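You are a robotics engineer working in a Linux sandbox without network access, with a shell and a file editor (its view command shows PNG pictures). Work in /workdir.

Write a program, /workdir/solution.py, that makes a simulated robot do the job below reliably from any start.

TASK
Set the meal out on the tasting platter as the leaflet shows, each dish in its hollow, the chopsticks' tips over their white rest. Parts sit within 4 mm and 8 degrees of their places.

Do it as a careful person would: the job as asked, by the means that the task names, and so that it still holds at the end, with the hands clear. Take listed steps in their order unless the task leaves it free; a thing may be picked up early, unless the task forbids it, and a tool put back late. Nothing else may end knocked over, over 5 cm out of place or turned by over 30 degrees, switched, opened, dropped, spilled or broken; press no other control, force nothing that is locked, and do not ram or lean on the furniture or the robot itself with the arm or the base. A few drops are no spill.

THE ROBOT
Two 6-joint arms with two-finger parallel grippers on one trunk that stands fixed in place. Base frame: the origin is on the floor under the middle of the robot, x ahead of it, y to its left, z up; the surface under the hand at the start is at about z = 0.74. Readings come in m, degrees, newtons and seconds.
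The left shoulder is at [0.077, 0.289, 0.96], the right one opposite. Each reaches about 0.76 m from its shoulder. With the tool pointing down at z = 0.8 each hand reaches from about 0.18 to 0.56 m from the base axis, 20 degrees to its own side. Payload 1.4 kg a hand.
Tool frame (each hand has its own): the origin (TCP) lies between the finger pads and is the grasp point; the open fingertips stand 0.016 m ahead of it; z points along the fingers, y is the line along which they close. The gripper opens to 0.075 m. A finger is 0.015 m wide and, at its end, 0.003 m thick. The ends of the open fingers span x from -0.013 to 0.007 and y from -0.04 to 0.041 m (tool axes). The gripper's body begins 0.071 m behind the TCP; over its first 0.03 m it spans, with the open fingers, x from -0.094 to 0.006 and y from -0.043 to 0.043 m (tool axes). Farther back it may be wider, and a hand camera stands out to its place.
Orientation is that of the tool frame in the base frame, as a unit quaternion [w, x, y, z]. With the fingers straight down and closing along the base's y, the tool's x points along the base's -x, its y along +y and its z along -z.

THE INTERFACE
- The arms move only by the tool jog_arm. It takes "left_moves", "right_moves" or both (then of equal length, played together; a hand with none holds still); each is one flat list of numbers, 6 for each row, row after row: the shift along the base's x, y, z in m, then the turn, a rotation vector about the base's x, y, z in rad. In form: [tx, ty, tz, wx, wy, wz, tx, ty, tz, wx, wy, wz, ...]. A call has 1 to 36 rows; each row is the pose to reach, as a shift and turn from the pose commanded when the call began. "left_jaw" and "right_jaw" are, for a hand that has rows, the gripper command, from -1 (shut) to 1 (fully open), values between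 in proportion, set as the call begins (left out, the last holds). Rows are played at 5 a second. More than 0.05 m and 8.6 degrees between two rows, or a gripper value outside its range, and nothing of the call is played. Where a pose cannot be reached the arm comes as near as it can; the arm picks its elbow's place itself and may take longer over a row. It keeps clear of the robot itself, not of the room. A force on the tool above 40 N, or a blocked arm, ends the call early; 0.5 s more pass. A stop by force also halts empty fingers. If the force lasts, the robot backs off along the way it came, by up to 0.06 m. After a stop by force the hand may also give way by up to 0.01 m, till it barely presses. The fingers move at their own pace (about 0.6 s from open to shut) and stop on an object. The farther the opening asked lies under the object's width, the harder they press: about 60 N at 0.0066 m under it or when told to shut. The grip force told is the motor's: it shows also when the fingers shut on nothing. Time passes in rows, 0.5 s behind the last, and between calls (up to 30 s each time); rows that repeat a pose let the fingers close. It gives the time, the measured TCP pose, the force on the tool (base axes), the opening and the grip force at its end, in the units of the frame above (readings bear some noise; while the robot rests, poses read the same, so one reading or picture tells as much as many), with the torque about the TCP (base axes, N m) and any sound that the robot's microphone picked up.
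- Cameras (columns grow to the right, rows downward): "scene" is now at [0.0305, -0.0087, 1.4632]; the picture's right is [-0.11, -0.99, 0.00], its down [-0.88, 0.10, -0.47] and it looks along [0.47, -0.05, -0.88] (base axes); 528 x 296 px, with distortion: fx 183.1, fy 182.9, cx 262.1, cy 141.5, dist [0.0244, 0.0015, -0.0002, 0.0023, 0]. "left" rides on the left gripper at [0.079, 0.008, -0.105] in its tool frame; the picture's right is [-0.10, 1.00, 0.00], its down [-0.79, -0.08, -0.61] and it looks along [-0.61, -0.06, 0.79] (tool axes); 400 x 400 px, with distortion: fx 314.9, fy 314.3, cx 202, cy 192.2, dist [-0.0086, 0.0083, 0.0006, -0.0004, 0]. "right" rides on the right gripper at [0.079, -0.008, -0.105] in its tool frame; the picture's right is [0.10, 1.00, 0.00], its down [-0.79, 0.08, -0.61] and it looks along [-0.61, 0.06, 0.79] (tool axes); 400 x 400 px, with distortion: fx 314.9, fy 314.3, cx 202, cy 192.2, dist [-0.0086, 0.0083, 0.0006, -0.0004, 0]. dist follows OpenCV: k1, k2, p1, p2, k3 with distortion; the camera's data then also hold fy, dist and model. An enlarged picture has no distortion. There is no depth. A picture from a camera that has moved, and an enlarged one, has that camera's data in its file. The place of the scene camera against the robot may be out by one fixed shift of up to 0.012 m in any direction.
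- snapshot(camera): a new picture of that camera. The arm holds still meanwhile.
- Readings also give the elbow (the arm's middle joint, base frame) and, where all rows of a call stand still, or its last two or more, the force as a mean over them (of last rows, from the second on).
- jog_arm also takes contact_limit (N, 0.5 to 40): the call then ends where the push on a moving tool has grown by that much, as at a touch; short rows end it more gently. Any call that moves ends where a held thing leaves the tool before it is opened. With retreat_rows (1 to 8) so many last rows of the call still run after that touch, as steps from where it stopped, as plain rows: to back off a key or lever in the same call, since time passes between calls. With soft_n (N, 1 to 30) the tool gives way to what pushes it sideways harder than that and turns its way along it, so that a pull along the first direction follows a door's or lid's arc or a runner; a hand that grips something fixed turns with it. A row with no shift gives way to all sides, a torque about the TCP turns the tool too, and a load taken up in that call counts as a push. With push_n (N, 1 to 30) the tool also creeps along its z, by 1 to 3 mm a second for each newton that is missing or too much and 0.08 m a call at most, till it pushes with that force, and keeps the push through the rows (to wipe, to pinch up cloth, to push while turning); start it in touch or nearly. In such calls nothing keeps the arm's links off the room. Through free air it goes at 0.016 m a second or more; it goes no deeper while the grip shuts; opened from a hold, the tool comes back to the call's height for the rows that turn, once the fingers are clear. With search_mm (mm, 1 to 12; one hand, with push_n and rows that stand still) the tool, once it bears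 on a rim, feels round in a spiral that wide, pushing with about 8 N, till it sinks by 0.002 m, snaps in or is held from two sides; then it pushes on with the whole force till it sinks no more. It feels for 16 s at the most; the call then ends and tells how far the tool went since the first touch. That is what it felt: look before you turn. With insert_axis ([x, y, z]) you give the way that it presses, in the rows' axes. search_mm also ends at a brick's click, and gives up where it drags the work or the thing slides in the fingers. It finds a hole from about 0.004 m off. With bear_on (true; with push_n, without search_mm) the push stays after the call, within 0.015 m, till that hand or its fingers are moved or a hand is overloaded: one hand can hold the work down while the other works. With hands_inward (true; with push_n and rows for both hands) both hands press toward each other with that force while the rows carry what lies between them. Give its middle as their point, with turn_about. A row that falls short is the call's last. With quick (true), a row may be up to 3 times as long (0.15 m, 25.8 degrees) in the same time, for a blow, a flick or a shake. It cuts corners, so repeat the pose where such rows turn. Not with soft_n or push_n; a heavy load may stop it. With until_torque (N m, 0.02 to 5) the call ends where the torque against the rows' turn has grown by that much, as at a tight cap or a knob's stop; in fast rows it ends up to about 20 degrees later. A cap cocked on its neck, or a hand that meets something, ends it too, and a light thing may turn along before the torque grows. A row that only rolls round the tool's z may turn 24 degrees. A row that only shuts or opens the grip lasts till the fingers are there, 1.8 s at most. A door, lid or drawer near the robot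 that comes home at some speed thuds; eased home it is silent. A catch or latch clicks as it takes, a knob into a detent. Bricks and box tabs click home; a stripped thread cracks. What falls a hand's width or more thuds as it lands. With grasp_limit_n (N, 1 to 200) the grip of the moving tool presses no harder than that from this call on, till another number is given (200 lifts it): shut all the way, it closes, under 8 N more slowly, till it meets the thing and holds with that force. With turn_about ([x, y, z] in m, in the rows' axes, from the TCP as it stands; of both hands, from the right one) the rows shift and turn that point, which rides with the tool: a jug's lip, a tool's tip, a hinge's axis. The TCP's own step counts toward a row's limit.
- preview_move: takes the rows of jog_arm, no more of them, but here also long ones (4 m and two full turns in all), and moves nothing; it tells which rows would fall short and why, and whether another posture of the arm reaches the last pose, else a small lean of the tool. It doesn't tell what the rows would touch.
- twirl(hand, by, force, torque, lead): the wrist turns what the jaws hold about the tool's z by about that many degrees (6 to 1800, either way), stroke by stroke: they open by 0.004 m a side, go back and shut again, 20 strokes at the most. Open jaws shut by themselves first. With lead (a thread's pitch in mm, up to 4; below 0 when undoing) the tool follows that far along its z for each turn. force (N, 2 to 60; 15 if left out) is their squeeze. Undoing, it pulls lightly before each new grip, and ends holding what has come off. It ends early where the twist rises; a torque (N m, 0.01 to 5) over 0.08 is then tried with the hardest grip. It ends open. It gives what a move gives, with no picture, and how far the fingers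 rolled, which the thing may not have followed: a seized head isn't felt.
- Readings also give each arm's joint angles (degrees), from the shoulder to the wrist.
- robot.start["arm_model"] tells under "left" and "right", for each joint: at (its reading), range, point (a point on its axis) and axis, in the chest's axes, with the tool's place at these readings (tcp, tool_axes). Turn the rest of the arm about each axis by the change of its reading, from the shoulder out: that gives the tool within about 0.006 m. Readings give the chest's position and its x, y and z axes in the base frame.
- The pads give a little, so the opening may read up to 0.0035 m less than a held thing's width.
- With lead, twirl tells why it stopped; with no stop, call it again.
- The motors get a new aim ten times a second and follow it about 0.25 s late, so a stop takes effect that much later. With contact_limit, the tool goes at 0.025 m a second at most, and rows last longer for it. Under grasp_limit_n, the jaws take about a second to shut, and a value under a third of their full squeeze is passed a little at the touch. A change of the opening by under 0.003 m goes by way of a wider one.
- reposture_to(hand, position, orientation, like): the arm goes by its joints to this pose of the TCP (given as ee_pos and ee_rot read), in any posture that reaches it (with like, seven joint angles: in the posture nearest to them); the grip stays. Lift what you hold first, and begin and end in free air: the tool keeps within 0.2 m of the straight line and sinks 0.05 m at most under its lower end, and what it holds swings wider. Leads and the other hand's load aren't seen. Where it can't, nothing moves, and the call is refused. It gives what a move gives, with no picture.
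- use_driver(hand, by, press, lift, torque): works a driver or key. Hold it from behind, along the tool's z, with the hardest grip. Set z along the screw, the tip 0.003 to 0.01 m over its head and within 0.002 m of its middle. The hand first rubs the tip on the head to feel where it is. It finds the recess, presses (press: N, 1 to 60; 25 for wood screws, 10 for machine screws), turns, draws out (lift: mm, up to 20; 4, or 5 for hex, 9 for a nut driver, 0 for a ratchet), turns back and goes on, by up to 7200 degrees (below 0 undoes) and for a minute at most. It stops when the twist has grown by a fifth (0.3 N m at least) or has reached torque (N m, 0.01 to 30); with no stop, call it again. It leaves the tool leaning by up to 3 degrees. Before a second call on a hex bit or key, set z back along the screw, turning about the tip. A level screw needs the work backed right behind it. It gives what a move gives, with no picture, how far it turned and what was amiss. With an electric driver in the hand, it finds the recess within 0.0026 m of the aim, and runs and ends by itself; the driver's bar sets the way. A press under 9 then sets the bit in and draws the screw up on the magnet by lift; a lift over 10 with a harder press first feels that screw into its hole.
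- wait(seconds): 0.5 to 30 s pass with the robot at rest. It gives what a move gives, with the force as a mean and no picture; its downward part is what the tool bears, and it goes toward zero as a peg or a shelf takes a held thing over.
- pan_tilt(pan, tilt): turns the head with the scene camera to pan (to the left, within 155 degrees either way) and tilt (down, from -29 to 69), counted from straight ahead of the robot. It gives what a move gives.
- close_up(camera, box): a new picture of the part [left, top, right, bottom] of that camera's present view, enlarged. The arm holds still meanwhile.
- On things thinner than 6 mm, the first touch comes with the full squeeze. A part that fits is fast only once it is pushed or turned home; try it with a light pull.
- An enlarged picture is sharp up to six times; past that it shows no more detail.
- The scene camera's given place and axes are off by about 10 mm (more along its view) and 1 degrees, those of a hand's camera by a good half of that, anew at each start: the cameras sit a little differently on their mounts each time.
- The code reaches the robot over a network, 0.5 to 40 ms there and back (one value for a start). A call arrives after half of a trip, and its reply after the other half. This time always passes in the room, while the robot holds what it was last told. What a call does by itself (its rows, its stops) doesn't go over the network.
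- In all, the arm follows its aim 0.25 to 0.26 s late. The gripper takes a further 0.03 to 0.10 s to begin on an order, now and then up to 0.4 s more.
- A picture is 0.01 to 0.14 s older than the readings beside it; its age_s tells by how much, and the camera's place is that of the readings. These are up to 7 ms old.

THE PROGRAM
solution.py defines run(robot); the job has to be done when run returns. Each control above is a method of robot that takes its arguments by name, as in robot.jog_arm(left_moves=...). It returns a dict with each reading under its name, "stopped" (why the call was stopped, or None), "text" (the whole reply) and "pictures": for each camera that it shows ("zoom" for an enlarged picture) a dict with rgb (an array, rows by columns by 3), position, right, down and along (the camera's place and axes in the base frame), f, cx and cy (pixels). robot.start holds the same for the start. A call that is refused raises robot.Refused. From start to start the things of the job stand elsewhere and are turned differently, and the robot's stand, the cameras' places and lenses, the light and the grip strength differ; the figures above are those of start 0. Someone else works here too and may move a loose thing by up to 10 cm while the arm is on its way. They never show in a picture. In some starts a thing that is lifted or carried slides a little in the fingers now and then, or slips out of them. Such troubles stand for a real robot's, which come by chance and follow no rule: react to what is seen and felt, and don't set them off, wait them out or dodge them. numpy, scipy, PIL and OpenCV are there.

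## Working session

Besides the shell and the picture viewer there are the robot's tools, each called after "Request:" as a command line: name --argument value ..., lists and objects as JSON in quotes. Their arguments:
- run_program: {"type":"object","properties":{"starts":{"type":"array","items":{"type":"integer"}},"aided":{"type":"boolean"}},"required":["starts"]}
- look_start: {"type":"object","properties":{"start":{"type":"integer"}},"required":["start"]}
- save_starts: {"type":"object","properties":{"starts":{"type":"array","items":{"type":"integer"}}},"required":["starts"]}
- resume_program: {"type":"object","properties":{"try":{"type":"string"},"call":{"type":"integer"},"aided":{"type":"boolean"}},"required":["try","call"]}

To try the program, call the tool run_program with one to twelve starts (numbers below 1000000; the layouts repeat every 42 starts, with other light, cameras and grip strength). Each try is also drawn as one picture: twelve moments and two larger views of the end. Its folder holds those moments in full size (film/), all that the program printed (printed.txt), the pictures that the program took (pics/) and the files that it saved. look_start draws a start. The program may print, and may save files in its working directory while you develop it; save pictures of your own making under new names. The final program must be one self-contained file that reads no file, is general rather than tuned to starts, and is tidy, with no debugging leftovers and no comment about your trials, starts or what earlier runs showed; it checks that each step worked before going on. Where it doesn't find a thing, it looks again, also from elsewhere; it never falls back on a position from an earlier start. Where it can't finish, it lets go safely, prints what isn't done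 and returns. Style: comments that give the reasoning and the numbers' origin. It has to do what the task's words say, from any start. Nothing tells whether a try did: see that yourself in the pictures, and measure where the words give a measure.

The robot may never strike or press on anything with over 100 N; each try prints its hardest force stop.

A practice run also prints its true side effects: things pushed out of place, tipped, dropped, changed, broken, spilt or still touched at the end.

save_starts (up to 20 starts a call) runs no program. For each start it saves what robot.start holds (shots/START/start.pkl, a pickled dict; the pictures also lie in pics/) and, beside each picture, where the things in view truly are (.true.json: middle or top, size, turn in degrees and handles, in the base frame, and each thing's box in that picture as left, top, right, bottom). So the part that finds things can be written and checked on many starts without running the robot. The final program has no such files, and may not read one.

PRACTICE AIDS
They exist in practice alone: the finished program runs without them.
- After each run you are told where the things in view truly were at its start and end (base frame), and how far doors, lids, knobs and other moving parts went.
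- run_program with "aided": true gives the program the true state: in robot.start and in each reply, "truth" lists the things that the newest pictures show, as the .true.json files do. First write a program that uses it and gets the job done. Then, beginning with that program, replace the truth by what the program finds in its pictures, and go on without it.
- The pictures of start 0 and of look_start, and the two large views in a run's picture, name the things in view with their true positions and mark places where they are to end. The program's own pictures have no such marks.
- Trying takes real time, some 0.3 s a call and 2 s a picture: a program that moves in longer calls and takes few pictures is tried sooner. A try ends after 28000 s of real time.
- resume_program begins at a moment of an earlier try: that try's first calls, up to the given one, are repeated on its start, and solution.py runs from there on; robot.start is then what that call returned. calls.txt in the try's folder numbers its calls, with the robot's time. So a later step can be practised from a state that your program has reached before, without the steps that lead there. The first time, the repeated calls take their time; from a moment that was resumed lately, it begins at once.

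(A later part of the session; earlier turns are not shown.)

```bash
cd /workdir; cat src/40_calibration.py src/50_arm.py src/60_eyes.py
```

```text
# ---------------------------------------------------------------- calibration

class Calibration:
    """One Kalman filter over all that the readings get wrong, fed by every view of the platter.

    It holds the platter's place, the scene camera's error and, for each arm: the error of
    its base, the joints' zero errors, their sag under the arm's weight, their play, a small rest
    that wanders with the posture, and the error of the camera's mount."""

    WANDER = np.array([0.06, 0.08, 0.1, 0.12, 0.1, 0.1]) * DEG
    # What one view cannot be trusted beyond, however many edges it has.
    VIEW_FLOOR = spread(0.25 * MM, 0.25 * MM, 0.5 * MM, 0.1 * DEG, 0.1 * DEG, 0.06 * DEG)

    def __init__(self):
        blocks = {"platter": (np.zeros(3), [0.05, 0.05, 10 * DEG]),
                  "scene": (np.zeros(6), [0.014] * 3 + [1.2 * DEG] * 3)}
        for side in SIDE:
            blocks[side, "base"] = ([3 * MM, 0, -6 * MM, 0, -1.1 * DEG, 0], [9 * MM, 3 * MM, 3 * MM] + [0.4 * DEG] * 3)
            blocks[side, "zero"] = (np.array([0, 0.6, -0.7, 0, 0, 0]) * DEG,
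                                    np.array([0.3, 0.7, 0.7, 2.5, 1.2, 2.5]) * DEG)
            blocks[side, "sag"] = (np.array([0.3, 0.55, 0.75, 0.85]) * DEG, np.array([0.12, 0.3, 0.2, 0.2]) * DEG)
            blocks[side, "play"] = (np.array([0.19, 0.06, 0.04, 0.05, 0.11, 0.06]) * DEG, np.full(6, 0.04 * DEG))
            blocks[side, "wander"] = (np.zeros(6), self.WANDER)
            blocks[side, "mount"] = (np.zeros(6), [0.006] * 3 + [0.5 * DEG] * 3)
        self.x = np.concatenate([mean for mean, _ in blocks.values()])
        self.P = spread(*np.concatenate([sigma for _, sigma in blocks.values()]))
        ends = np.cumsum([len(mean) for mean, _ in blocks.values()])
        self.at = {name: slice(end - len(blocks[name][0]), end) for name, end in zip(blocks, ends)}

    def part(self, name, x=None):
        return (self.x if x is None else x)[..., self.at[name]]

    def platter(self, x=None):
        px, py, yaw = np.moveaxis(self.part("platter", x), -1, 0)
        return upright(px, py, TABLE, yaw)

    def joint_error(self, side, q, slack, x=None):
        slope = q[..., 1:4].sum(-1)
        # How far upper arm, forearm and hand stand out from the joints that carry them.
        upper, fore = np.sin(q[..., 1]), np.sin(q[..., 1] + q[..., 2] - ELBOW_CRANK)
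        hand = np.sin(slope) * np.cos(q[..., 4])
        load = np.stack([upper + 0.6 * fore + 0.18 * hand, fore + 0.3 * hand, hand,
                         np.cos(slope) * np.sin(q[..., 4])], -1)
        error = (self.part((side, "zero"), x) + self.part((side, "wander"), x)
                 - self.part((side, "play"), x) * slack + 0 * q)
        error[..., 1:5] += self.part((side, "sag"), x) * load
        return error

    def base(self, side, x=None):
        return shift(*shoulder(side)) @ twist(self.part((side, "base"), x)) @ shift(*-shoulder(side))

    def tool(self, side, q, slack, x=None):
        return self.base(side, x) @ forward(side, q + self.joint_error(side, q, slack, x))

    def mount(self, side, x=None):
        return camera_mount(side) @ twist(self.part((side, "mount"), x))

    def joints(self, side, pose, slack=0.0, least_bend=0.0):
        """The readings at which the tool truly has this pose."""
        true = inverse(side, inv(self.base(side)) @ pose, least_bend)
        return true - self.joint_error(side, true - self.joint_error(side, true, slack), slack)

    def jacobian(self, model, x):
        """How the twist of a pose (or a plain vector) that model(x) gives changes with the state."""
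        now, near = model(x), model(x + 1e-6 * np.eye(len(x)))
        return (untwist(inv(now) @ near) if now.ndim == 2 else near - now).T / 1e-6

    def doubt(self, model):
        H = self.jacobian(model, self.x)
        return H @ self.P @ H.T + self.VIEW_FLOOR

    def learn_pose(self, model, pose, covariance):
        """Take in a pose that was fitted with doubt(model) as its prior."""
        x = self.x
        for _ in range(3):
            H = self.jacobian(model, x)
            S = H @ self.P @ H.T + self.VIEW_FLOOR
            gain = self.P @ H.T @ np.linalg.inv(S)
            x = self.x + gain @ (untwist(inv(model(x)) @ pose) + H @ (x - self.x))
        values, vectors = np.linalg.eigh(S - covariance)
        root = gain @ vectors * np.sqrt(np.maximum(values, 0))
        self.x, self.P = x, self.P - root @ root.T

    def learn_values(self, model, values, noise):
        """Take in measured values, unless they lie over five sigma from what is expected."""
        x = self.x
        for _ in range(3):
            H = self.jacobian(model, x)
            weight = np.linalg.inv(H @ self.P @ H.T + noise ** 2 * np.eye(len(values)))
            surprise = values - model(x) + H @ (x - self.x)
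            gain = self.P @ H.T @ weight
            x = self.x + gain @ surprise
        if surprise @ weight @ surprise > 25:
            return False
        self.x, self.P = x, self.P - gain @ H @ self.P
        self.P = (self.P + self.P.T) / 2
        return True

    def forget(self, name, keep, sigmas):
        at = self.at[name]
        self.P[at] *= keep
        self.P[:, at] *= keep
        self.P[at, at] += (1 - keep ** 2) * spread(*sigmas)

    def moved(self, side, travel):
        """After some 15 degrees of joint travel, the wandering part is a new one."""
        keep = np.exp(-travel / (15 * DEG))
        self.x[self.at[side, "wander"]] *= keep
        self.forget((side, "wander"), keep, self.WANDER)

    def loosen(self, name, sigmas):
        self.P[self.at[name], self.at[name]] += spread(*sigmas)

    def loosen_platter(self, sigma):
        """The platter lies loose, so it may have slid since it was last seen."""
        self.loosen("platter", (sigma, sigma, sigma / 0.2))

    def put_platter(self, pose, sigma):
        self.x[self.at["platter"]] = pose[0, 3], pose[1, 3], yaw_of(pose)
        self.forget("platter", 0.0, [sigma, sigma, sigma / 0.2])


# ---------------------------------------------------------------- moving an arm

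FULL_OPENING = 0.075
FINGERTIP = 0.016                         # ahead of the TCP
# A finger in slices from its tip back: z, its x from and to, and its thickness (from the hand
# camera's pictures).
FINGER = np.array([(16, -6, 5.5, 2.5), (0, -21, 7, 5), (-12, -32, 7, 8), (-52, -64, 8, 25), (-70, -76, 8, 25)]) * MM


def finger_slices(sign, opening, slices):
    return np.array([(x, sign * (opening / 2 + y), z) for z, x0, x1, thick in slices
                     for x in (x0, x1) for y in (0, thick)])


class Arm:
    # Friction holds a joint until the command leads it by this much (from the readings' lag).
    BAND = np.array([0.26, 0.83, 0.5, 0.36, 0.3, 0.33]) * DEG
    PLAY_WIDTH = np.array([0.2, 0.1, 0.1, 0.1, 0.12, 0.1]) * DEG

    def __init__(self, robot, side, calibration):
        self.robot, self.side, self.cal = robot, side, calibration
        self.read(robot.start)
        self.aim = forward(side, self.q)  # the pose last commanded, from which rows count
        self.band = self.BAND.copy()
        self.droop = np.zeros(6)          # the lead at the middle of the band
        self.calibrated = False
        self.slack = np.zeros(6)          # where each joint is within its play, -1 to 1
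        self.least_bend = JOINT_LOW[2] - DEG - ELBOW_CRANK

    def read(self, reply):
        w, x, y, z = reply[self.side + "_ee_rot"]
        pose = shift(*reply[self.side + "_ee_pos"])
        pose[:3, :3] = Rotation.from_quat([x, y, z, w]).as_matrix()
        self.q = inverse(self.side, pose)
        self.opening = reply[self.side + "_opening"]
        self.reading = {name: np.ravel(reply[self.side + key]).tolist() for name, key in
                        (("position", "_ee_pos"), ("orientation", "_ee_rot"), ("like", "_joint angles"))}

    def anchor(self):
        """Make the pose that is read the aim. A stop of either arm shifts both aims, by up to 25 mm."""
        with suppress(self.robot.Refused):
            reply = self.robot.reposture_to(hand=self.side, **self.reading)
            self.aim = forward(self.side, self.q)
            self.read(reply)

    @property
    def pose(self):
        return self.cal.tool(self.side, self.q, self.slack)

    def play(self, aims, **options):
        """Send these rows. If the arm fell short of the last aim, the aim is first led back."""
        gap = untwist(inv(self.aim) @ aims[0])
        n = int(max(np.linalg.norm(gap[:3]) / 0.045, np.linalg.norm(gap[3:]) / (8 * DEG))) + 1
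        aims = np.concatenate([self.aim @ twist(np.outer(np.arange(n) / n, gap)), aims])[1:]
        stopped = None
        for part in np.array_split(aims, int(np.ceil(len(aims) / 36))):
            stopped = stopped or self.send(part, **options)
        return stopped

    def send(self, aims, **options):
        rows = np.c_[aims[:, :3, 3] - self.aim[:3, 3],
                     Rotation.from_matrix(aims[:, :3, :3] @ self.aim[:3, :3].T).as_rotvec()]
        try:
            reply = self.robot.jog_arm(**{self.side + "_moves": rows.ravel().tolist()}, **options)
        except self.robot.Refused as refusal:
            raise Trouble(f"a move was refused: {refusal}")
        self.read(reply)
        self.aim = forward(self.side, self.q) if reply["stopped"] else aims[-1]
        return reply["stopped"]

    def follow(self, path, learn=True, **options):
        """Play a path of joint angles, one a row. Each joint is led by its friction band, so that
        all start together and end on the path; a joint with next to no way to go is left alone.
        A stretched arm comes to rest later than its readings say, and gets a second for that."""
        trail = np.array([self.q, *path])
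        steps = np.diff(trail, axis=0)
        busy = np.ptp(trail, axis=0) > 0.1 * DEG
        heading, headings = np.sign(steps.sum(0)) * busy, []
        for step in steps:
            heading = np.where(busy & (np.abs(step) > 0.02 * DEG), np.sign(step), heading)
            headings.append(heading)
        aims = forward(self.side, path + self.droop + self.band * headings)
        stretched = trail[:, 2].min() < 55 * DEG and np.ptp(trail, axis=0).max() > 6 * DEG
        stopped = self.play(np.array([*aims, *[aims[-1]] * (6 if stretched else 1)]), **options)
        miss = path[-1] - self.q
        for step in steps:
            self.slack = np.clip(self.slack + (step - miss / len(steps)) / self.PLAY_WIDTH, -1, 1)
        self.cal.moved(self.side, np.linalg.norm(self.q - trail[0]))
        if stopped:
            if "force" in stopped and self.q[2] < ELBOW_CRANK + self.least_bend + 4 * DEG:
                self.least_bend += 3 * DEG    # this arm seems to end short of the usual reach
            raise Trouble(f"the {self.side} arm was stopped: {stopped}")
        if learn and np.abs(miss).max() < 2 * DEG:
            miss = np.clip(miss, -0.6 * DEG, 0.6 * DEG) * (np.abs(steps[-4:].sum(0)) > 0.3 * DEG)
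            self.droop += 0.35 * miss
            self.band += 0.06 * miss * heading

    def run(self, way, speed, **options):
        """Go along a finely spaced way of joint angles at up to speed (m/s), easing in and out."""
        poses = forward(self.side, way)
        steps = untwist(inv(poses[:-1]) @ poses[1:])
        # In rows: five a second, and turns of at most 6 degrees, which leaves room for the lead.
        length = np.maximum(np.linalg.norm(steps[:, :3], axis=1) * 5 / speed,
                            np.linalg.norm(steps[:, 3:], axis=1) / min(6 * DEG, 40 * DEG * speed))
        # If a nearly straight elbow turns fast, the hand trails by centimetres that the readings don't
        # show. This allows it 2 degrees a row at 38 degrees, half of what it keeps up with.
        length = np.maximum(length, np.abs(np.diff(np.log(np.maximum(way[:, 2] - 25 * DEG, 5 * DEG)))) / 0.15)
        length = np.r_[0, np.cumsum(length + 1e-9)]
        n = int(np.ceil(length[-1])) + (2 if length[-1] > 1.5 else 0)
        pace = np.minimum(np.minimum(np.arange(1, n + 1), np.arange(n, 0, -1)), 2.5)
        marks = np.cumsum(pace) / pace.sum() * length[-1]
        self.follow(np.stack([np.interp(marks, length, joint) for joint in way.T], 1), **options)

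    def joints(self, poses):
        """The readings that come nearest to these true poses."""
        q = self.cal.joints(self.side, poses, self.slack, self.least_bend)
        return np.clip(q, JOINT_LOW - DEG, JOINT_HIGH + DEG)

    def reached(self, poses):
        return self.cal.tool(self.side, self.joints(poses), self.slack)

    def trace(self, poses, speed, **options):
        """Take the tool through these true poses, of which the first is the present one."""
        way = self.joints(poses)
        slack = np.clip(self.slack + (way[-1] - way[-4]) * 3 / self.PLAY_WIDTH, -1, 1)
        play = self.cal.part((self.side, "play")) * (slack - self.slack)
        s = np.linspace(0, 1, len(way))[:, None]
        self.run(way + (1 - s) * (self.q - way[0]) + s * play, speed, **options)

    def line(self, pose, speed=0.08, **options):
        start, s = self.pose, np.linspace(0, 1, 20)[:, None]
        self.trace(start @ twist(s * untwist(inv(start) @ pose)), speed, **options)

    def miss(self, pose):
        return self.pose[:3, 3] - pose[:3, 3]

    def swing(self, pose, speed=0.18, inward=0.0):
        self.trace(arc(self.side, self.pose, pose, inward), speed)

    def jaw(self, opening, rows=4, **options):
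        """Work the fingers. The joints are eased to the middle of their bands, so none slips."""
        command = float(np.clip(2 * opening / FULL_OPENING - 1, -1, 1))
        aim = forward(self.side, self.q + self.droop)
        self.play(np.tile(aim, (rows, 1, 1)), **{self.side + "_jaw": command}, **options)

    def fingers(self):
        """The hand as its own camera sees it, as convex bodies in the tool frame."""
        bodies = [finger_slices(sign, self.opening, part) for sign in (-1, 1) for part in (FINGER[:3], FINGER[2:])]
        return bodies + [box_corners(0.05, 0.07, -0.075, -0.061) - (0.042, 0, 0)]


# ---------------------------------------------------------------- looking

HEAD_AIMS = [(0, 55), (-8, 58), (8, 52)]  # pans and tilts with the whole table in view
# The point of a fingertip that is outermost in the hand camera's picture, from the inner face.
TIP_APEX = np.array([5.4, 1.6, 16.0]) * MM
CELL = 4 * MM
PLAN = np.stack(np.broadcast_arrays(np.arange(0.16, 0.92, CELL)[:, None], np.arange(-0.72, 0.76, CELL), TABLE), -1)


def match(plan, yaws, template, reach):
    """For each yaw and each cell of a plan, how well a template, a function of x and y, fits there."""
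    n = int(reach / CELL)
    cells = np.stack(np.meshgrid(*[np.arange(-n, n + 1) * CELL] * 2, indexing="ij"), -1)
    kernels = [np.float32(template(*np.moveaxis(cells @ T[:2, :2], -1, 0))) for T in turn("z", yaws)]
    kernels = [kernel / kernel[kernel > 0].sum() for kernel in kernels]
    return np.array([cv2.filter2D(np.float32(plan), -1, kernel, borderType=cv2.BORDER_CONSTANT) for kernel in kernels])


def best_match(plan, yaws, template, reach=0.25):
    matches = match(plan, yaws, template, reach)
    k, i, j = np.unravel_index(matches.argmax(), matches.shape)
    return upright(*PLAN[i, j], yaws[k])


def patch(half_x, half_y=None, band=0.02, against=1.0):
    """The template of a rectangle or a disc that has none of its colour in a band round it."""
    def template(x, y):
        outside = np.maximum(np.abs(x) - half_x, np.abs(y) - half_y) if half_y else np.hypot(x, y) - half_x
        inside = np.clip(0.5 - outside / CELL, 0, 1)
        return inside - against * (outside > CELL) * (outside < CELL + band)
    return template


def covers(pose, halves, points):
    """Whether a rectangle at this pose lies under or over these points."""
    return (np.abs((points[..., :2] - pose[:2, 3]) @ turn("z", yaw_of(pose))[:2, :2]) < halves).all(-1)


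class Eyes:
    """Takes pictures, gives them their true poses, and feeds the calibration."""

    def __init__(self, robot, calibration, arms):
        self.robot, self.cal, self.arms = robot, calibration, arms
        self.gains = {name: np.ones(3) for name in ("scene", *SIDE)}
        self.head = None                  # the scene camera's pose and lens as they are read
        self.head_aims = cycle(HEAD_AIMS)

    def camera(self, name, x=None):
        if name == "scene":
            return self.head.pose @ twist(self.cal.part("scene", x))
        arm = self.arms[name]
        return self.cal.tool(name, arm.q, arm.slack, x) @ self.cal.mount(name, x)

    def aim_head(self):
        """Each call turns the head to another view of the table, with a somewhat different error."""
        pan, tilt = next(self.head_aims)
        self.robot.pan_tilt(pan=pan, tilt=tilt)
        self.cal.loosen("scene", [2 * MM] * 3 + [0.3 * DEG] * 3)
        data = self.robot.snapshot(camera="scene")["pictures"]["scene"]
        pose = shift(*data["position"])
        pose[:3, :3] = Rotation.from_matrix(np.c_[data["right"], data["down"], data["along"]]).as_matrix()
        self.head = Picture(data, pose, np.ones(3))
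        self.balance_on_table(self.head)

    def white_balance(self, name, picture, spots, colour, rank):
        """The spot with this rank in warmth (0 to 1), and all that are like it, have that colour."""
        pixels = picture.project(spots)
        pixels = pixels[picture.inside(pixels)]
        pixels = pixels[sample(picture.hidden, pixels[None], cv2.INTER_NEAREST)[0] == 0]
        seen = sample(picture.raw, pixels[None])[0]
        seen = seen / (seen.mean(1, keepdims=True) + 1)
        warmth = (seen[:, 0] - seen[:, 2]) / 3
        gains = colour / np.median(seen[np.abs(warmth - np.quantile(warmth, rank)) < 0.03], 0)
        self.gains[name] = gains / gains.mean()
        picture.balance(self.gains[name])

    def balance_on_table(self, picture):
        """Platter and trays cover up to half of the table; its grey is the coolest colour there."""
        spots = np.array([(x, y, TABLE) for x in np.arange(0.26, 0.8, 0.015) for y in np.arange(-0.52, 0.52, 0.015)])
        self.white_balance("scene", picture, spots, np.ones(3), 0.25)

    def balance_on_wood(self, picture):
        spots = np.array([*product(np.arange(-0.15, 0.16, 0.01), np.arange(-0.1, 0.11, 0.01), [PLATTER_TOP])])
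        self.white_balance(picture.name, picture, apply(self.cal.platter(), spots), WOOD, 0.5)

    def take(self, name, box=None):
        if box is None:
            data = self.robot.snapshot(camera=name)["pictures"][name]
        else:
            data = self.robot.close_up(camera=name, box=[int(v) for v in box])["pictures"]["zoom"]
        picture = Picture(data, self.camera(name), self.gains[name])
        picture.name = name
        if name != "scene":
            for body in self.arms[name].fingers():
                picture.hide(apply(self.arms[name].pose, body))
        return picture

    def zoom(self, points):
        """A close-up from the scene camera that holds all these points."""
        self.head.pose, read = self.camera("scene"), self.head.pose
        pixels = self.head.project(points)
        self.head.pose = read
        low, high = np.floor(pixels.min(0)), np.ceil(pixels.max(0))
        return self.take("scene", [*np.clip(low, 0, self.head.size - 12), *np.clip(high, 12, self.head.size)])

    def panorama(self):
        """The whole table, sharper than one picture shows it: six close-ups pieced together, each
        brought to the overview's exposure."""
        overview, focal = self.take("scene"), 620.0
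        corners = apply(inv(overview.pose), np.array([(x, y, TABLE) for x in (0.16, 0.95) for y in (-0.72, 0.72)]))
        corners = focal * corners[:, :2] / corners[:, 2:]
        low, high = corners.min(0), corners.max(0)
        rays = np.stack(np.broadcast_arrays(*np.meshgrid(*map(np.arange, low, high)), focal), -1) / focal
        points = apply(overview.pose, rays)
        coarse = sample(overview.raw, overview.project(points))
        rgb = coarse.copy()
        for xs in ((0.42, 0.8), (0.17, 0.47)):
            for ys in ((0.62, 0.1), (-0.1, -0.66), (0.27, -0.27)):
                part = self.zoom(np.array([(x, y, z) for x in xs for y in ys for z in (TABLE, TABLE + 0.04)]))
                pixels = part.project(points)
                inside = part.inside(pixels, 2)
                fine = sample(part.raw, pixels)[inside]
                rgb[inside] = fine * np.median(coarse[inside] / (fine + 1))
        picture = Picture({"rgb": rgb, "f": focal, "cx": -low[0], "cy": -low[1]}, overview.pose, self.gains["scene"])
        picture.name = "scene"
        return picture

    def fit_platter(self, picture, things=(), hunt=False):
        """Fit the platter where the things (their corners) don't hide it, and learn from that."""
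        def seen(x):
            return inv(self.camera(picture.name, x)) @ self.cal.platter(x)
        pose, hidden = picture.pose @ seen(self.cal.x), picture.hidden.copy()
        for corners in (apply(pose, WOODEN_REST), *things):
            picture.hide(corners)
        doubt, starts = self.cal.doubt(seen), [pose]
        if hunt:
            rough = Fit(PLATTER_OUTLINE, [picture], pose, doubt, reaches=(40, 20, 10, 5))
            starts += [search(PLATTER, picture, pose, doubt), rough.pose,
                       search(PLATTER, picture, rough.pose, 4 * rough.covariance)]
        fit = max((Fit(PLATTER, [picture], pose, doubt, start=start) for start in starts), key=lambda f: f.share)
        fit.good = (fit.hits[fit.kind == Platter.HOLLOW].sum() >= 12 and fit.share > 0.6
                    or fit.hits.sum() >= (100 if hunt else 25) and fit.share > 0.75)
        if fit.good:
            self.cal.learn_pose(seen, inv(picture.pose) @ fit.pose, fit.covariance)
        picture.pose, picture.hidden = self.camera(picture.name), hidden
        return fit

    def platter_close_up(self, pose):
        return self.zoom(apply(pose, box_corners(0.21, 0.15, 0, PLATTER_TOP + 0.02)))

    def find_platter(self):
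        """The largest patch of wood in the overview; its hollows tell which way round it lies."""
        overview = self.take("scene")
        warmth = sample(overview.colour, overview.project(PLAN + (0, 0, PLATTER_TOP)))[..., 1]
        pose = best_match(np.clip((warmth - 0.07) / 0.12, 0, 1), np.arange(-180, 0, 3) * DEG, patch(*PLATTER_HALF))
        picture = self.platter_close_up(pose)
        doubt = spread(15 * MM, 15 * MM, 15 * MM, 1.5 * DEG, 1.5 * DEG, 3 * DEG)
        pose = Fit(PLATTER_OUTLINE, [picture], pose, doubt, reaches=(25, 15, 8, 4)).pose
        fit = max((Fit(PLATTER, [picture], way, doubt) for way in (pose, pose @ turn("z", np.pi))),
                  key=lambda f: f.share)
        self.cal.put_platter(fit.pose, 0.03)
        return picture

    def fit_fingertips(self, picture):
        """Seen against the platter, the two black fingertips fix the camera's place on the hand."""
        side = picture.name
        tips = np.array([TIP_APEX * (1, sign, 1) + (0, sign * self.arms[side].opening / 2, 0) for sign in (-1, 1)])

        def rays(x):
            d = apply(inv(self.cal.mount(side, x)), tips)
            return (d[..., :2] / d[..., 2:]).reshape(*d.shape[:-2], 4)

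        red = cv2.GaussianBlur(picture.raw[..., 0], (0, 0), 0.6)
        found = []
        for u, v in np.round(rays(self.cal.x).reshape(2, 2) * picture.focal + picture.centre).astype(int):
            left, top = max(u - 50, 0), max(v - 50, 0)
            window = red[top:v + 70, left:u + 50]
            dark = window < np.percentile(window, (5, 65)) @ (0.62, 0.38)
            # The opening rubs out the hollows' dark lines; the tip's last pixels are grown back.
            disc = cv2.getStructuringElement(cv2.MORPH_ELLIPSE, (5, 5))
            core = cv2.morphologyEx(np.uint8(dark), cv2.MORPH_OPEN, disc)
            _, labels, stats, _ = cv2.connectedComponentsWithStats(core)
            if len(stats) < 2:
                return False
            finger = cv2.dilate(np.uint8(labels == 1 + stats[1:, cv2.CC_STAT_AREA].argmax()), np.ones((3, 3)))
            rows, columns = np.nonzero(finger & dark)
            end = rows <= rows.min() + 2
            if rows.min() == 0 or np.ptp(columns[end]) > 9 or np.ptp(columns[rows <= rows.min() + 10]) > 22:
                return False
            found.append((left + columns[end].mean(), top + rows.min() - 0.8))
        found = ((np.array(found) - picture.centre) / picture.focal).ravel()
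        return self.cal.learn_values(rays, found, 0.7 / picture.focal[0])
```

```bash
cd /workdir; cat src/65_shapes.py src/70_things.py src/75_planner.py
```

```text
# ---------------------------------------------------------------- the things' outlines

class Solid:
    """A convex body: its outline as the eye sees it, and the rings round it where its colour changes."""

    CONTRAST = np.array([0.07, 0.022, 0.022])         # a step in each channel that stands out of the grain
    FEWEST = 1                                        # points on one side of the outline

    def __init__(self, *rings, seams=(), clear=False):
        self.corners, self.seams, self.clear = np.concatenate(rings), seams, clear

    def edges(self, eye):
        toward = unit(self.corners.mean(0) - eye)
        across = unit(np.cross(toward, (0.6, 0.8, 0.01)))
        rays = self.corners - eye
        flat = rays @ np.c_[across, np.cross(toward, across)] / (rays @ toward)[:, None] * (rays @ toward).mean()
        order = cv2.convexHull(np.float32(flat), returnPoints=False)[:, 0]
        starts, runs = self.corners[order], self.corners[np.roll(order, -1)] - self.corners[order]
        lengths = np.linalg.norm(flat[np.roll(order, -1)] - flat[order], axis=1)
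        counts = np.maximum(np.round(lengths / (3 * MM)).astype(int), self.FEWEST * (lengths > 1.5 * MM))
        side = np.repeat(np.arange(len(order)), counts)
        points = starts[side] + runs[side] * np.concatenate([(np.arange(n) + 0.5) / max(n, 1) for n in counts])[:, None]
        parts = [(points, unit(runs[side]), unit(np.cross(runs[side], toward)))]
        for seam in self.seams:
            along = unit(np.roll(seam, -1, 0) - np.roll(seam, 1, 0))
            outward = np.cross(along, (0, 0, 1))
            seen = self.clear | ((unit(eye - seam) * outward).sum(1) > 0.12)
            parts.append((seam[seen], along[seen], outward[seen]))
        points, along, outward = (np.concatenate(part) for part in zip(*parts))
        keep = self.solid(points)
        return points[keep], along[keep], outward[keep], (np.arange(len(points)) >= len(side))[keep].astype(int)

    def solid(self, points):
        return np.ones(len(points), bool)

    def score(self, profiles, kind):
        return np.linalg.norm((beside(profiles, -2) - beside(profiles, 2)) / self.CONTRAST, axis=-1)


class Grooved(Solid):
    """The white rest, whose top is cut by two grooves."""

    FEWEST = 3

    def solid(self, points):
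        return (points[:, 2] < 0.0205) | (np.abs(np.abs(points[:, 1]) - 0.012) > 0.0065)


class Lacquered(Solid):
    """The red part of a chopstick. Nothing else near it is so far from green."""

    FEWEST = 12

    def score(self, profiles, kind):
        return rise(profiles, 2) / 0.035


class Reframed:
    """A shape that stands at a pose in another frame."""

    def __init__(self, shape, pose):
        self.shape, self.pose, self.score, self.corners = shape, pose, shape.score, apply(pose, shape.corners)

    def edges(self, eye):
        points, along, outward, kind = self.shape.edges(apply(inv(self.pose), eye[None])[0])
        return apply(self.pose, points), along @ self.pose[:3, :3].T, outward @ self.pose[:3, :3].T, kind


def circle(radius, z):
    return (radius * ring(36) + (0, 0, z)) * MM


def square(half, corner, z):
    directions = ring(72)[:, :2]
    points = half * directions / np.abs(directions).max(1, keepdims=True)
    core = np.clip(points, corner - half, half - corner)
    return np.c_[core + corner * unit(points - core), np.full(72, z)] * MM


def loaf(half_x, half_y, half_z, z, power=3.3):
    """A superellipsoid: between an ellipsoid and a box."""
    section = ring(24)[:, ::-1]
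    section = section / np.linalg.norm(section, power, axis=1, keepdims=True) * (0, half_y, half_z)
    return [(section * (1 - abs(x) ** power) ** (1 / power) + (x * half_x, 0, z)) * MM
            for x in 0.999 * np.sin(np.linspace(-1, 1, 17) * np.pi / 2)]


def post(x, half):
    return (box_corners(0, half, -half, half) + (x, 0, 3)) * MM


def drum(bottom, top):
    return Solid(circle(bottom, -0.7), circle(top, 23.4), seams=[circle(top, 23.4)])


# ---------------------------------------------------------------- the things
# A thing's frame lies in the middle of its underside. A chopstick's x runs from tip to butt.

class Kind:
    """Measures of a thing, and the ways to take it and to put it down."""

    def __init__(self, name, halves, height, shape, colours, turns, tip_heights, grips=((0, 0, 0),),
                 pitches=(), leans=(0,), skews=(0,), tips=(0,)):
        self.name, self.halves, self.height, self.shape, self.colours = name, halves, height, shape, colours
        self.middle = np.array([0, 0, height / 2, 1])
        self.round = len(halves) == 1
        self.half_x, self.half_y = halves[0], halves[-1]
        rim = contour(halves, 8 * MM)[0]
        self.hull = np.r_[rim, rim + (0, 0, height)]
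        # Holds: the tool's pose on the thing, with the fingertips so many mm over its underside. A grip
        # is the way that the camera looks (degrees), the place along the thing (mm), and a cost.
        forms = [np.hstack(form) for form in product(grips, PITCHES + pitches, leans, tip_heights)]
        yaw, offset, cost, pitch, lean, tip_height = (np.array(forms) * (DEG, MM, 1, DEG, DEG, MM)).T
        self.rise = height - tip_height[0] + 6 * MM       # takes the fingertips clear of its top
        level = (tip_height + 8 * MM * np.cos(pitch) + 7.5 * MM * np.abs(np.sin(pitch))
                 + self.half_y * np.abs(np.sin(lean)))
        self.holds = shift(offset, 0, level) @ pointing(yaw, pitch, lean) @ shift(*-PAD_MIDDLE)
        self.hold_costs = (cost + (pitch / (42 * DEG)) ** 2 + (lean / (10 * DEG)) ** 2
                           + (tip_height - tip_height[0]) / (2 * MM))
        # Where reach is short, a thing is taken askew, and the pads set it straight; or it is put
        # down tipped about its middle, and settles. A chopstick has four like sides: it is taken
        # tipped about its middle, and put down on one edge, from which it falls flat into its groove.
        self.turns = turn("z", np.arange(turns) * 2 * np.pi / turns)
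        slim = height < 0.01
        self.pick_ways = self.ways(tips if slim else (0,), skews, 25, self.middle)
        self.put_ways = self.ways(tips, (0,), 14 if slim else 6, (0, -self.half_y, 0) if slim else self.middle)

    def ways(self, tips, skews, scale, pivot):
        """Turns of the thing that a hold may be applied to, with their costs."""
        tip, skew = np.array([(tip, skew) for tip in tips for skew in skews], float).T
        pivot = shift(pivot[0], pivot[1] * np.sign(tip), pivot[2])
        odd = pivot @ turn("z", skew * DEG) @ turn("x", tip * DEG) @ inv(pivot)
        costs = (tip / scale) ** 2 + 2 * (skew / 15) ** 2
        return (self.turns[:, None] @ odd).reshape(-1, 4, 4), np.tile(costs, len(self.turns))

    def width(self, hold):
        """The thing's extent between the pads."""
        return np.ptp(self.hull @ hold[..., :3, 1, None], axis=-2)[..., 0]


def either_way(*values):
    return (0, *values, *-np.array(values))


ALL_ROUND = turn("z", np.arange(24) * 15 * DEG)
PAD_MIDDLE = np.array([-2, 0, 8]) * MM    # in the tool frame
PITCHES = (0, 10, 20, 28, 35, 40, 44, 48, 51)
FAR = (54, 56, 58)                        # each degree of pitch adds 2 mm of reach, till the camera meets the table
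# The measures, outlines (in mm) and colours were taken from close-ups. A colour is given in the
# pictures' three channels, with the brightness counted from the table's.
SUSHI = {name: Kind(name + " sushi", (0.019,), 0.025, shape, {"top": top, "side": side}, 24, (11, 15), pitches=FAR)
         for name, shape, top, side in [("nori", drum(18.2, 18.1), (0.27, 0.14, 0.02), (-1.05, 0.09, 0.075)),
                                        ("cucumber", drum(18.2, 18.0), (0.27, 0.14, 0.035), (-0.2, 0.13, 0.285)),
                                        ("sesame", drum(18.7, 17.8), (0.62, 0.057, 0.03), (0.23, 0.07, 0.027))]}
LASAGNE = Kind("lasagne", (0.027, 0.027), 0.036,
               Solid(square(27, 6, -1), square(27, 6, 33.8), seams=[square(27, 6, 30)]),
               {"top": (0.75, 0.02, 0.0), "middle": (-0.12, 0.46, -0.48)}, 4, (14, 20),
               grips=((0, 0, 0), (0, -11, 1.5)), pitches=FAR, skews=either_way(12, 19))
POT = Kind("sauce pot", (0.0275,), 0.033,
           Solid(circle(20, -1), circle(27.3, 31.3), seams=[circle(24, 22.8)], clear=True),
           {"top": (0.48, 0.11, 0.014), "side": (0.15, 0.085, 0.01)}, 24, (14, 19), pitches=FAR)
COOKIE = Kind("cookie", (0.0285,), 0.034,
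              Solid(circle(27.9, 0.8), circle(27.3, 30.8), seams=[circle(27.3, 24.8)]),
              {"top": (-0.3, 0.13, -0.075)}, 24, (14, 19), pitches=FAR)
ROLL = Kind("summer roll", (0.046, 0.021), 0.036, Solid(*loaf(46.2, 21, 17.6, 16.6)),
            {"top": (0.745, 0.02, 0.014)}, 2, (10, 15), grips=((0, 0, 0), (0, 16, 0.2), (0, -16, 0.2)),
            pitches=(-15, -30, 54), leans=either_way(6, 11), skews=either_way(15, 28, 38), tips=either_way(4, 8))
REST = Kind("white rest", (0.008, 0.026), 0.022, Grooved(box_corners(0.008, 0.026, 0, 0.0211)),
            {"top": (0.78, -0.005, 0.01)}, 2, (9, 14), grips=((90, 0, 0), (0, 0, 0)),
            pitches=(-15, -30), tips=either_way(4))
# Its place along its length shows best where an end of the red lies within 60 mm on the camera's side.
STICK = Kind("chopstick", (0.105, 0.003), 0.006, Lacquered(post(-43.7, 2.5), post(105.3, 2.9)),
             {"top": (-0.2, 0.33, -0.3)}, 1, (-4, 1.8),
             grips=((0, 10, 0), (180, 47, 0.1), (0, -12, 0.3), (0, 35, 0.8), (180, 15, 0.8), (180, -10, 1)),
             pitches=(-15, -30, -40), tips=either_way(5, 10, 15, 20, 28, 36))
STICK_TIP = (0.37, 0.13, 0.04)            # the colour of its bare wood
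STICK_SEAT = 0.037                        # a chopstick's underside over the table, on the rests
STICK_GAP = 0.024                         # between the rests' two grooves

# The leaflet's steps 2 to 8: for each the kinds and their places on the platter.
SUSHI_ORDER = ("nori", "cucumber", "sesame", "sesame", "nori", "cucumber")


def in_hollow(kind, name):
    return kind, shift(*HOLLOWS[name][:2], HOLLOW_FLOOR - MM * (kind is POT))     # the pot's is deeper


STEPS = [[in_hollow(LASAGNE, "lasagne"), in_hollow(POT, "pot")],
         [in_hollow(COOKIE, "cookie"), in_hollow(ROLL, "roll")],
         *[[in_hollow(kind, f"sushi{i}") for i, there in enumerate(SUSHI_ORDER) if there == name]
           for name, kind in SUSHI.items()],
         [in_hollow(REST, "rest")],
         [(STICK, shift(0, REST_ROW + side * STICK_GAP / 2, STICK_SEAT)) for side in (1, -1)]]
PLACES = [part for step in STEPS for part in step]


class Thing:
    def __init__(self, kind, pose, guessed=False):
        self.kind, self.pose, self.touched = kind, pose, guessed
        self.guessed = guessed            # only its spot is known, not how it lies

    @property
    def middle(self):
        return (self.pose @ self.kind.middle)[:3]

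    @property
    def hull(self):
        return apply(self.pose, self.kind.hull)

    @property
    def block(self):
        kind = self.kind
        return block(self.pose, kind.half_x, kind.half_y, self.hull[:, 2].max(), kind.half_x * kind.round)


def block(pose, half_x, half_y, top, corner=0.0):
    """An obstacle: an upright box with rounded corners that reaches from the table to top."""
    return np.array([pose[0, 3], pose[1, 3], yaw_of(pose), half_x, half_y, top, corner])


def clearance(points, blocks):
    """For each set of points the least distance to the blocks: below 0 inside, 0.03 m at most."""
    least = np.full(points.shape[:-2], 0.03)
    low, high = points.reshape(-1, 3).min(0) - 0.03, points.reshape(-1, 3).max(0) + 0.03
    for x, y, yaw, half_x, half_y, top, corner in blocks:
        reach = np.hypot(half_x, half_y)
        if top < low[2] or (low[:2] > (x + reach, y + reach)).any() or (high[:2] < (x - reach, y - reach)).any():
            continue
        d = np.abs((points[..., :2] - (x, y)) @ turn("z", yaw)[:2, :2]) - (half_x - corner, half_y - corner)
        aside = np.hypot(*np.moveaxis(np.maximum(d, 0), -1, 0)) + np.minimum(d.max(-1), 0) - corner
        above = points[..., 2] - top
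        distance = np.where((aside > 0) & (above > 0), np.hypot(aside, above), np.maximum(aside, above))
        least = np.minimum(least, distance.min(-1))
    return least


# ---------------------------------------------------------------- planning

def hand_points():
    """Points on the hand's surface in the tool frame, and how far each moves with the opening."""
    z = np.array([16, 10, 3, -5, -14, -26, -40, -55, -70]) * MM
    x0, x1, thick = (np.interp(-z, -FINGER[:, 0], column) for column in FINGER[:, 1:].T)
    finger = np.array([(x, y, z[i]) for i in range(len(z)) for x in np.linspace(x0[i], x1[i], 3 + i // 3)
                       for y in ((0, thick[i]) if i < 4 else (thick[i],))])
    # The tips close over 8 mm. What lay on that way, such as a tray's rim, would be taken along.
    finger = np.r_[finger, [(x, -8 * MM, z[i]) for i in (0, 1) for x in (x0[i], x1[i])]]
    body = np.array([*product((-0.094, -0.06, -0.025, 0.008), (-0.05, 0, 0.05), (-0.07, -0.1))])
    wrist = np.concatenate([0.042 * ring(6) + (-TCP_OFFSET, 0, z) for z in (-0.14, -0.19, -0.25)])
    # The camera is a cube of 22 mm behind its lens, on a stalk; it sits 8 mm off to either side.
    camera = np.concatenate([apply(camera_mount(side), box_corners(0.011, 0.011, -0.026, -0.004)) for side in SIDE])
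    stalk = np.array([(x, 0, -0.11) for x in (0.03, 0.055)])
    rigid = np.concatenate([body, wrist, camera, stalk])
    points = np.concatenate([finger, finger * (1, -1, 1), rigid])
    return points, np.outer(np.repeat((0.5, -0.5, 0), (len(finger), len(finger), len(rigid))), (0, 1, 0))


HAND_POINTS, HAND_SPREAD = hand_points()
LIFT = 0.03                               # the hand comes and goes straight over this height
RELAY_COST = 2.5                          # of setting a thing down on the way; an easy hold costs under 1


def hand_at(poses, opening):
    return apply(poses, HAND_POINTS + HAND_SPREAD * np.asarray(opening)[..., None, None])


# The robot keeps its gripper, fingertips and hand camera out of a zone round the plate that carries
# the arms, and away from the shoulders. The measures are from preview_move.
PLATE = block(shift(), 0.15, 0.42, 0.88)
OWN_BODY = [block(shift(), 0.172, 0.47, 0.90),
            *(block(shift(*shoulder(side)), 0.075, 0.075, 1.055, 0.075) for side in SIDE)]
GUARDED = np.array([*product((-0.087, -0.043, 0.001), (-0.056, 0, 0.056), (-0.048, -0.07)),
                    (0, -0.02, FINGERTIP), (0, 0.02, FINGERTIP), (0.083, -0.015, -0.136), (0.083, 0.015, -0.136)])


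def body_room(side, q):
    return clearance(apply(forward(side, q), GUARDED), OWN_BODY)


def stand_off(grasp):
    """From here the hand camera shows the whole thing ahead of the fingertips."""
    return raised(grasp @ shift(z=-0.05), 0.02)


def wanting(room, ample):
    return np.clip(1 - room / ample, 0, 1) ** 2


def opening_for(kind, hold, taking):
    """Wide enough to go over a thing whose place is known to some millimetres, or to let it go."""
    spare = 0.016 if taking and kind is not STICK else 0.012 if taking else 0.009
    return np.minimum(kind.width(hold) + spare, FULL_OPENING)


class Planner:
    """Rates tool poses by reach and by room, and chooses arms and holds."""

    def __init__(self, calibration, world):
        self.cal, self.world = calibration, world
        self.failures = []                # arms and tool poses with which a try went wrong

    def rate(self, side, poses, openings, blocks):
        """The cost of working at each pose; infinite where it is out of reach or there is no room."""
        shape, poses = poses.shape[:-2], poses.reshape(-1, 4, 4)
        openings = np.broadcast_to(openings, shape).ravel()
        q = self.cal.joints(side, np.array([poses, raised(poses, LIFT)]))
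        margin = joint_margin(q).min(0)
        costs, ok = np.full(len(poses), np.inf), margin > 0
        if ok.any():
            poses, q = poses[ok], q[:, ok]
            room, own = clearance(hand_at(poses, openings[ok]), blocks), body_room(side, q).min(0)
            eye = raised(poses, 0.015) @ camera_mount(side)
            view = clearance(np.linspace(eye[:, :3, 3], poses[:, :3, 3], 24, axis=1), [PLATE])
            # Where nothing else is left, the tapered fingers may brush past a neighbour.
            cost = (3 * wanting(room, 9 * MM) + 30 * wanting(room + 2 * MM, 3.5 * MM) + 3 * wanting(own, 0.02)
                    + 1.5 * wanting(margin[ok], 14 * DEG) + 4 * wanting(view, 0.015)
                    + 0.1 * (q[0, :, 5] / (60 * DEG)) ** 2)
            for pose in (pose for there, pose in self.failures if there == side):
                apart = poses - pose
                cost += 3 * (np.linalg.norm(apart[:, :2, 3], axis=1) < 0.04) * wanting(
                    np.linalg.norm(apart[:, :3, :3], axis=(1, 2)) / np.sqrt(2), 60 * DEG)
            costs[ok] = np.where((room > -1.5 * MM) & (own > 0), cost, np.inf)
        return costs.reshape(shape)

    def picks(self, side, thing, pose):
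        """For each of the kind's holds, the best way to take the thing at this pose: costs and holds."""
        kind = thing.kind
        ways, way_costs = kind.pick_ways
        holds = ways @ kind.holds[:, None]
        costs = self.rate(side, pose @ holds, opening_for(kind, holds, True), self.world.blocks(thing))
        costs += way_costs + kind.hold_costs[:, None]
        best = np.arange(len(holds)), costs.argmin(1)
        return costs[best], holds[best]

    def puts(self, side, thing, holds, goal, any_yaw=False, near=None):
        """For each hold, the best way to put the thing down at the goal: costs and its poses."""
        kind = thing.kind
        ways, way_costs = kind.put_ways
        if any_yaw and not kind.round:
            ways, way_costs = ALL_ROUND, np.zeros(len(ALL_ROUND))
        poses = goal @ ways @ holds[:, None]
        costs = self.rate(side, poses, opening_for(kind, holds, False)[:, None], self.world.blocks(thing))
        # The flatter the camera looks over the platter, the less well it measures.
        costs += way_costs + (0 if any_yaw else 1) * ((np.pi - tilt_of(poses)) / (30 * DEG)) ** 2
        if near is not None:
            costs += np.linalg.norm((poses - near)[..., :3, :3], axis=(-2, -1))
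        return costs.min(1), goal @ ways[costs.argmin(1)]

    def direct(self, thing, pose, goal, sides=tuple(SIDE)):
        """The cheapest way to bring a thing from a pose to its goal with one hold: cost, arm, hold."""
        best = (np.inf, None, None)
        for side in sides:
            costs, holds = self.picks(side, thing, pose)
            ok = np.isfinite(costs)
            if ok.any():
                costs[ok] += self.puts(side, thing, holds[ok], goal)[0]
                if costs.min() < best[0]:
                    best = (costs.min(), side, holds[costs.argmin()])
        return best

    def relay(self, side, thing, hold, goal, spots):
        """A spot to set a held thing down from where it can be taken anew: cost and its pose there."""
        best, tried = (np.inf, None), 0
        for spot in spots:
            cost, pose = (value[0] for value in self.puts(side, thing, hold[None], spot, any_yaw=True))
            if np.isfinite(cost) and not self.world.crowded(thing, pose):
                cost += self.direct(thing, pose, goal)[0]
                best, tried = min(best, (cost, pose), key=lambda option: option[0]), tried + 1
                if best[0] < 1.5 or tried == 12:
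                    break
        return best

    def choose(self, thing, goal):
        """The arm and hold to take a thing with: straight to its goal, or else by way of a relay."""
        best = self.direct(thing, thing.pose, goal)
        if best[0] > RELAY_COST + 1:
            spots = self.world.spots(goal)
            for side in SIDE:
                costs, holds = self.picks(side, thing, thing.pose)
                for i in np.argsort(costs)[:2]:
                    if costs[i] + RELAY_COST < best[0]:
                        cost = costs[i] + RELAY_COST + self.relay(side, thing, holds[i], goal, spots)[0]
                        best = min(best, (cost, side, holds[i]), key=lambda option: option[0])
        return best

    def righting(self, thing):
        """The cheapest way to stand a toppled thing up on a free spot nearby: cost, arm, hold and spot."""
        kind, blocks, best = thing.kind, self.world.blocks(thing), (np.inf, None, None, None)
        for side in SIDE:
            costs, holds = self.picks(side, thing, thing.pose)
            for i, spot in product(np.argsort(costs)[:6], self.world.free_spots):
                cost = costs[i] + 8 * np.linalg.norm(spot - thing.middle)
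                if cost < best[0]:
                    put, pose = (value[0] for value in self.puts(side, thing, holds[i, None], shift(*spot)))
                    cost += put + self.rate(side, kind.withdrawn(pose @ holds[i]), kind.width(holds[i]), blocks)
                    if cost < best[0] and not self.world.crowded(thing, pose):
                        best = cost, side, holds[i], shift(*spot)
        return best


class World:
    """What stands on the table."""

    def __init__(self, calibration):
        self.cal, self.things, self.fixtures = calibration, [], []
        self.free_spots = np.zeros((0, 3))

    def blocks(self, but=None):
        platter = self.cal.platter()
        blocks = [block(platter, 2, 2, TABLE), block(platter, *PLATTER_HALF, TABLE + PLATTER_TOP),
                  block(platter @ shift(WOODEN_REST_X, REST_ROW), 0.008, 0.026, TABLE + WOODEN_REST_TOP)]
        return blocks + self.fixtures + [thing.block for thing in self.things if thing is not but]

    def missing(self, kind):
        return sum(there is kind for there, _ in PLACES) - sum(thing.kind is kind for thing in self.things)

    def complete(self):
        return len(self.things) == len(PLACES)

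    def add(self, thing):
        if self.missing(thing.kind) and not self.overlaps(thing):
            self.things.append(thing)

    def overlaps(self, thing):
        """Whether a thing's middle would lie within another. A chopstick may lie across things."""
        return any(covers(other.pose, (other.kind.half_x + 0.004, other.kind.half_y + 0.004), thing.middle)
                   for other in self.things if (other.kind is STICK) == (thing.kind is STICK))

    def crowded(self, thing, pose):
        hull = apply(pose, thing.kind.hull)
        return clearance(hull + (0, 0, 0.012), self.blocks(thing)) < 0.011

    def spots(self, goal):
        """Level places to set a thing down for a while, those nearest to a handy one first."""
        flats = np.array([(x, REST_ROW + 1.5 * MM, PLATTER_TOP) for x in (-0.145, -0.115, -0.085, 0.015, 0.125, 0.145)])
        spots = np.concatenate([apply(self.cal.platter(), flats), self.free_spots])
        handy = (goal[:3, 3] + (0.35, goal[1, 3], TABLE)) / 2
        return shift(*spots[np.argsort(np.linalg.norm(spots - handy, axis=1))].T)
```

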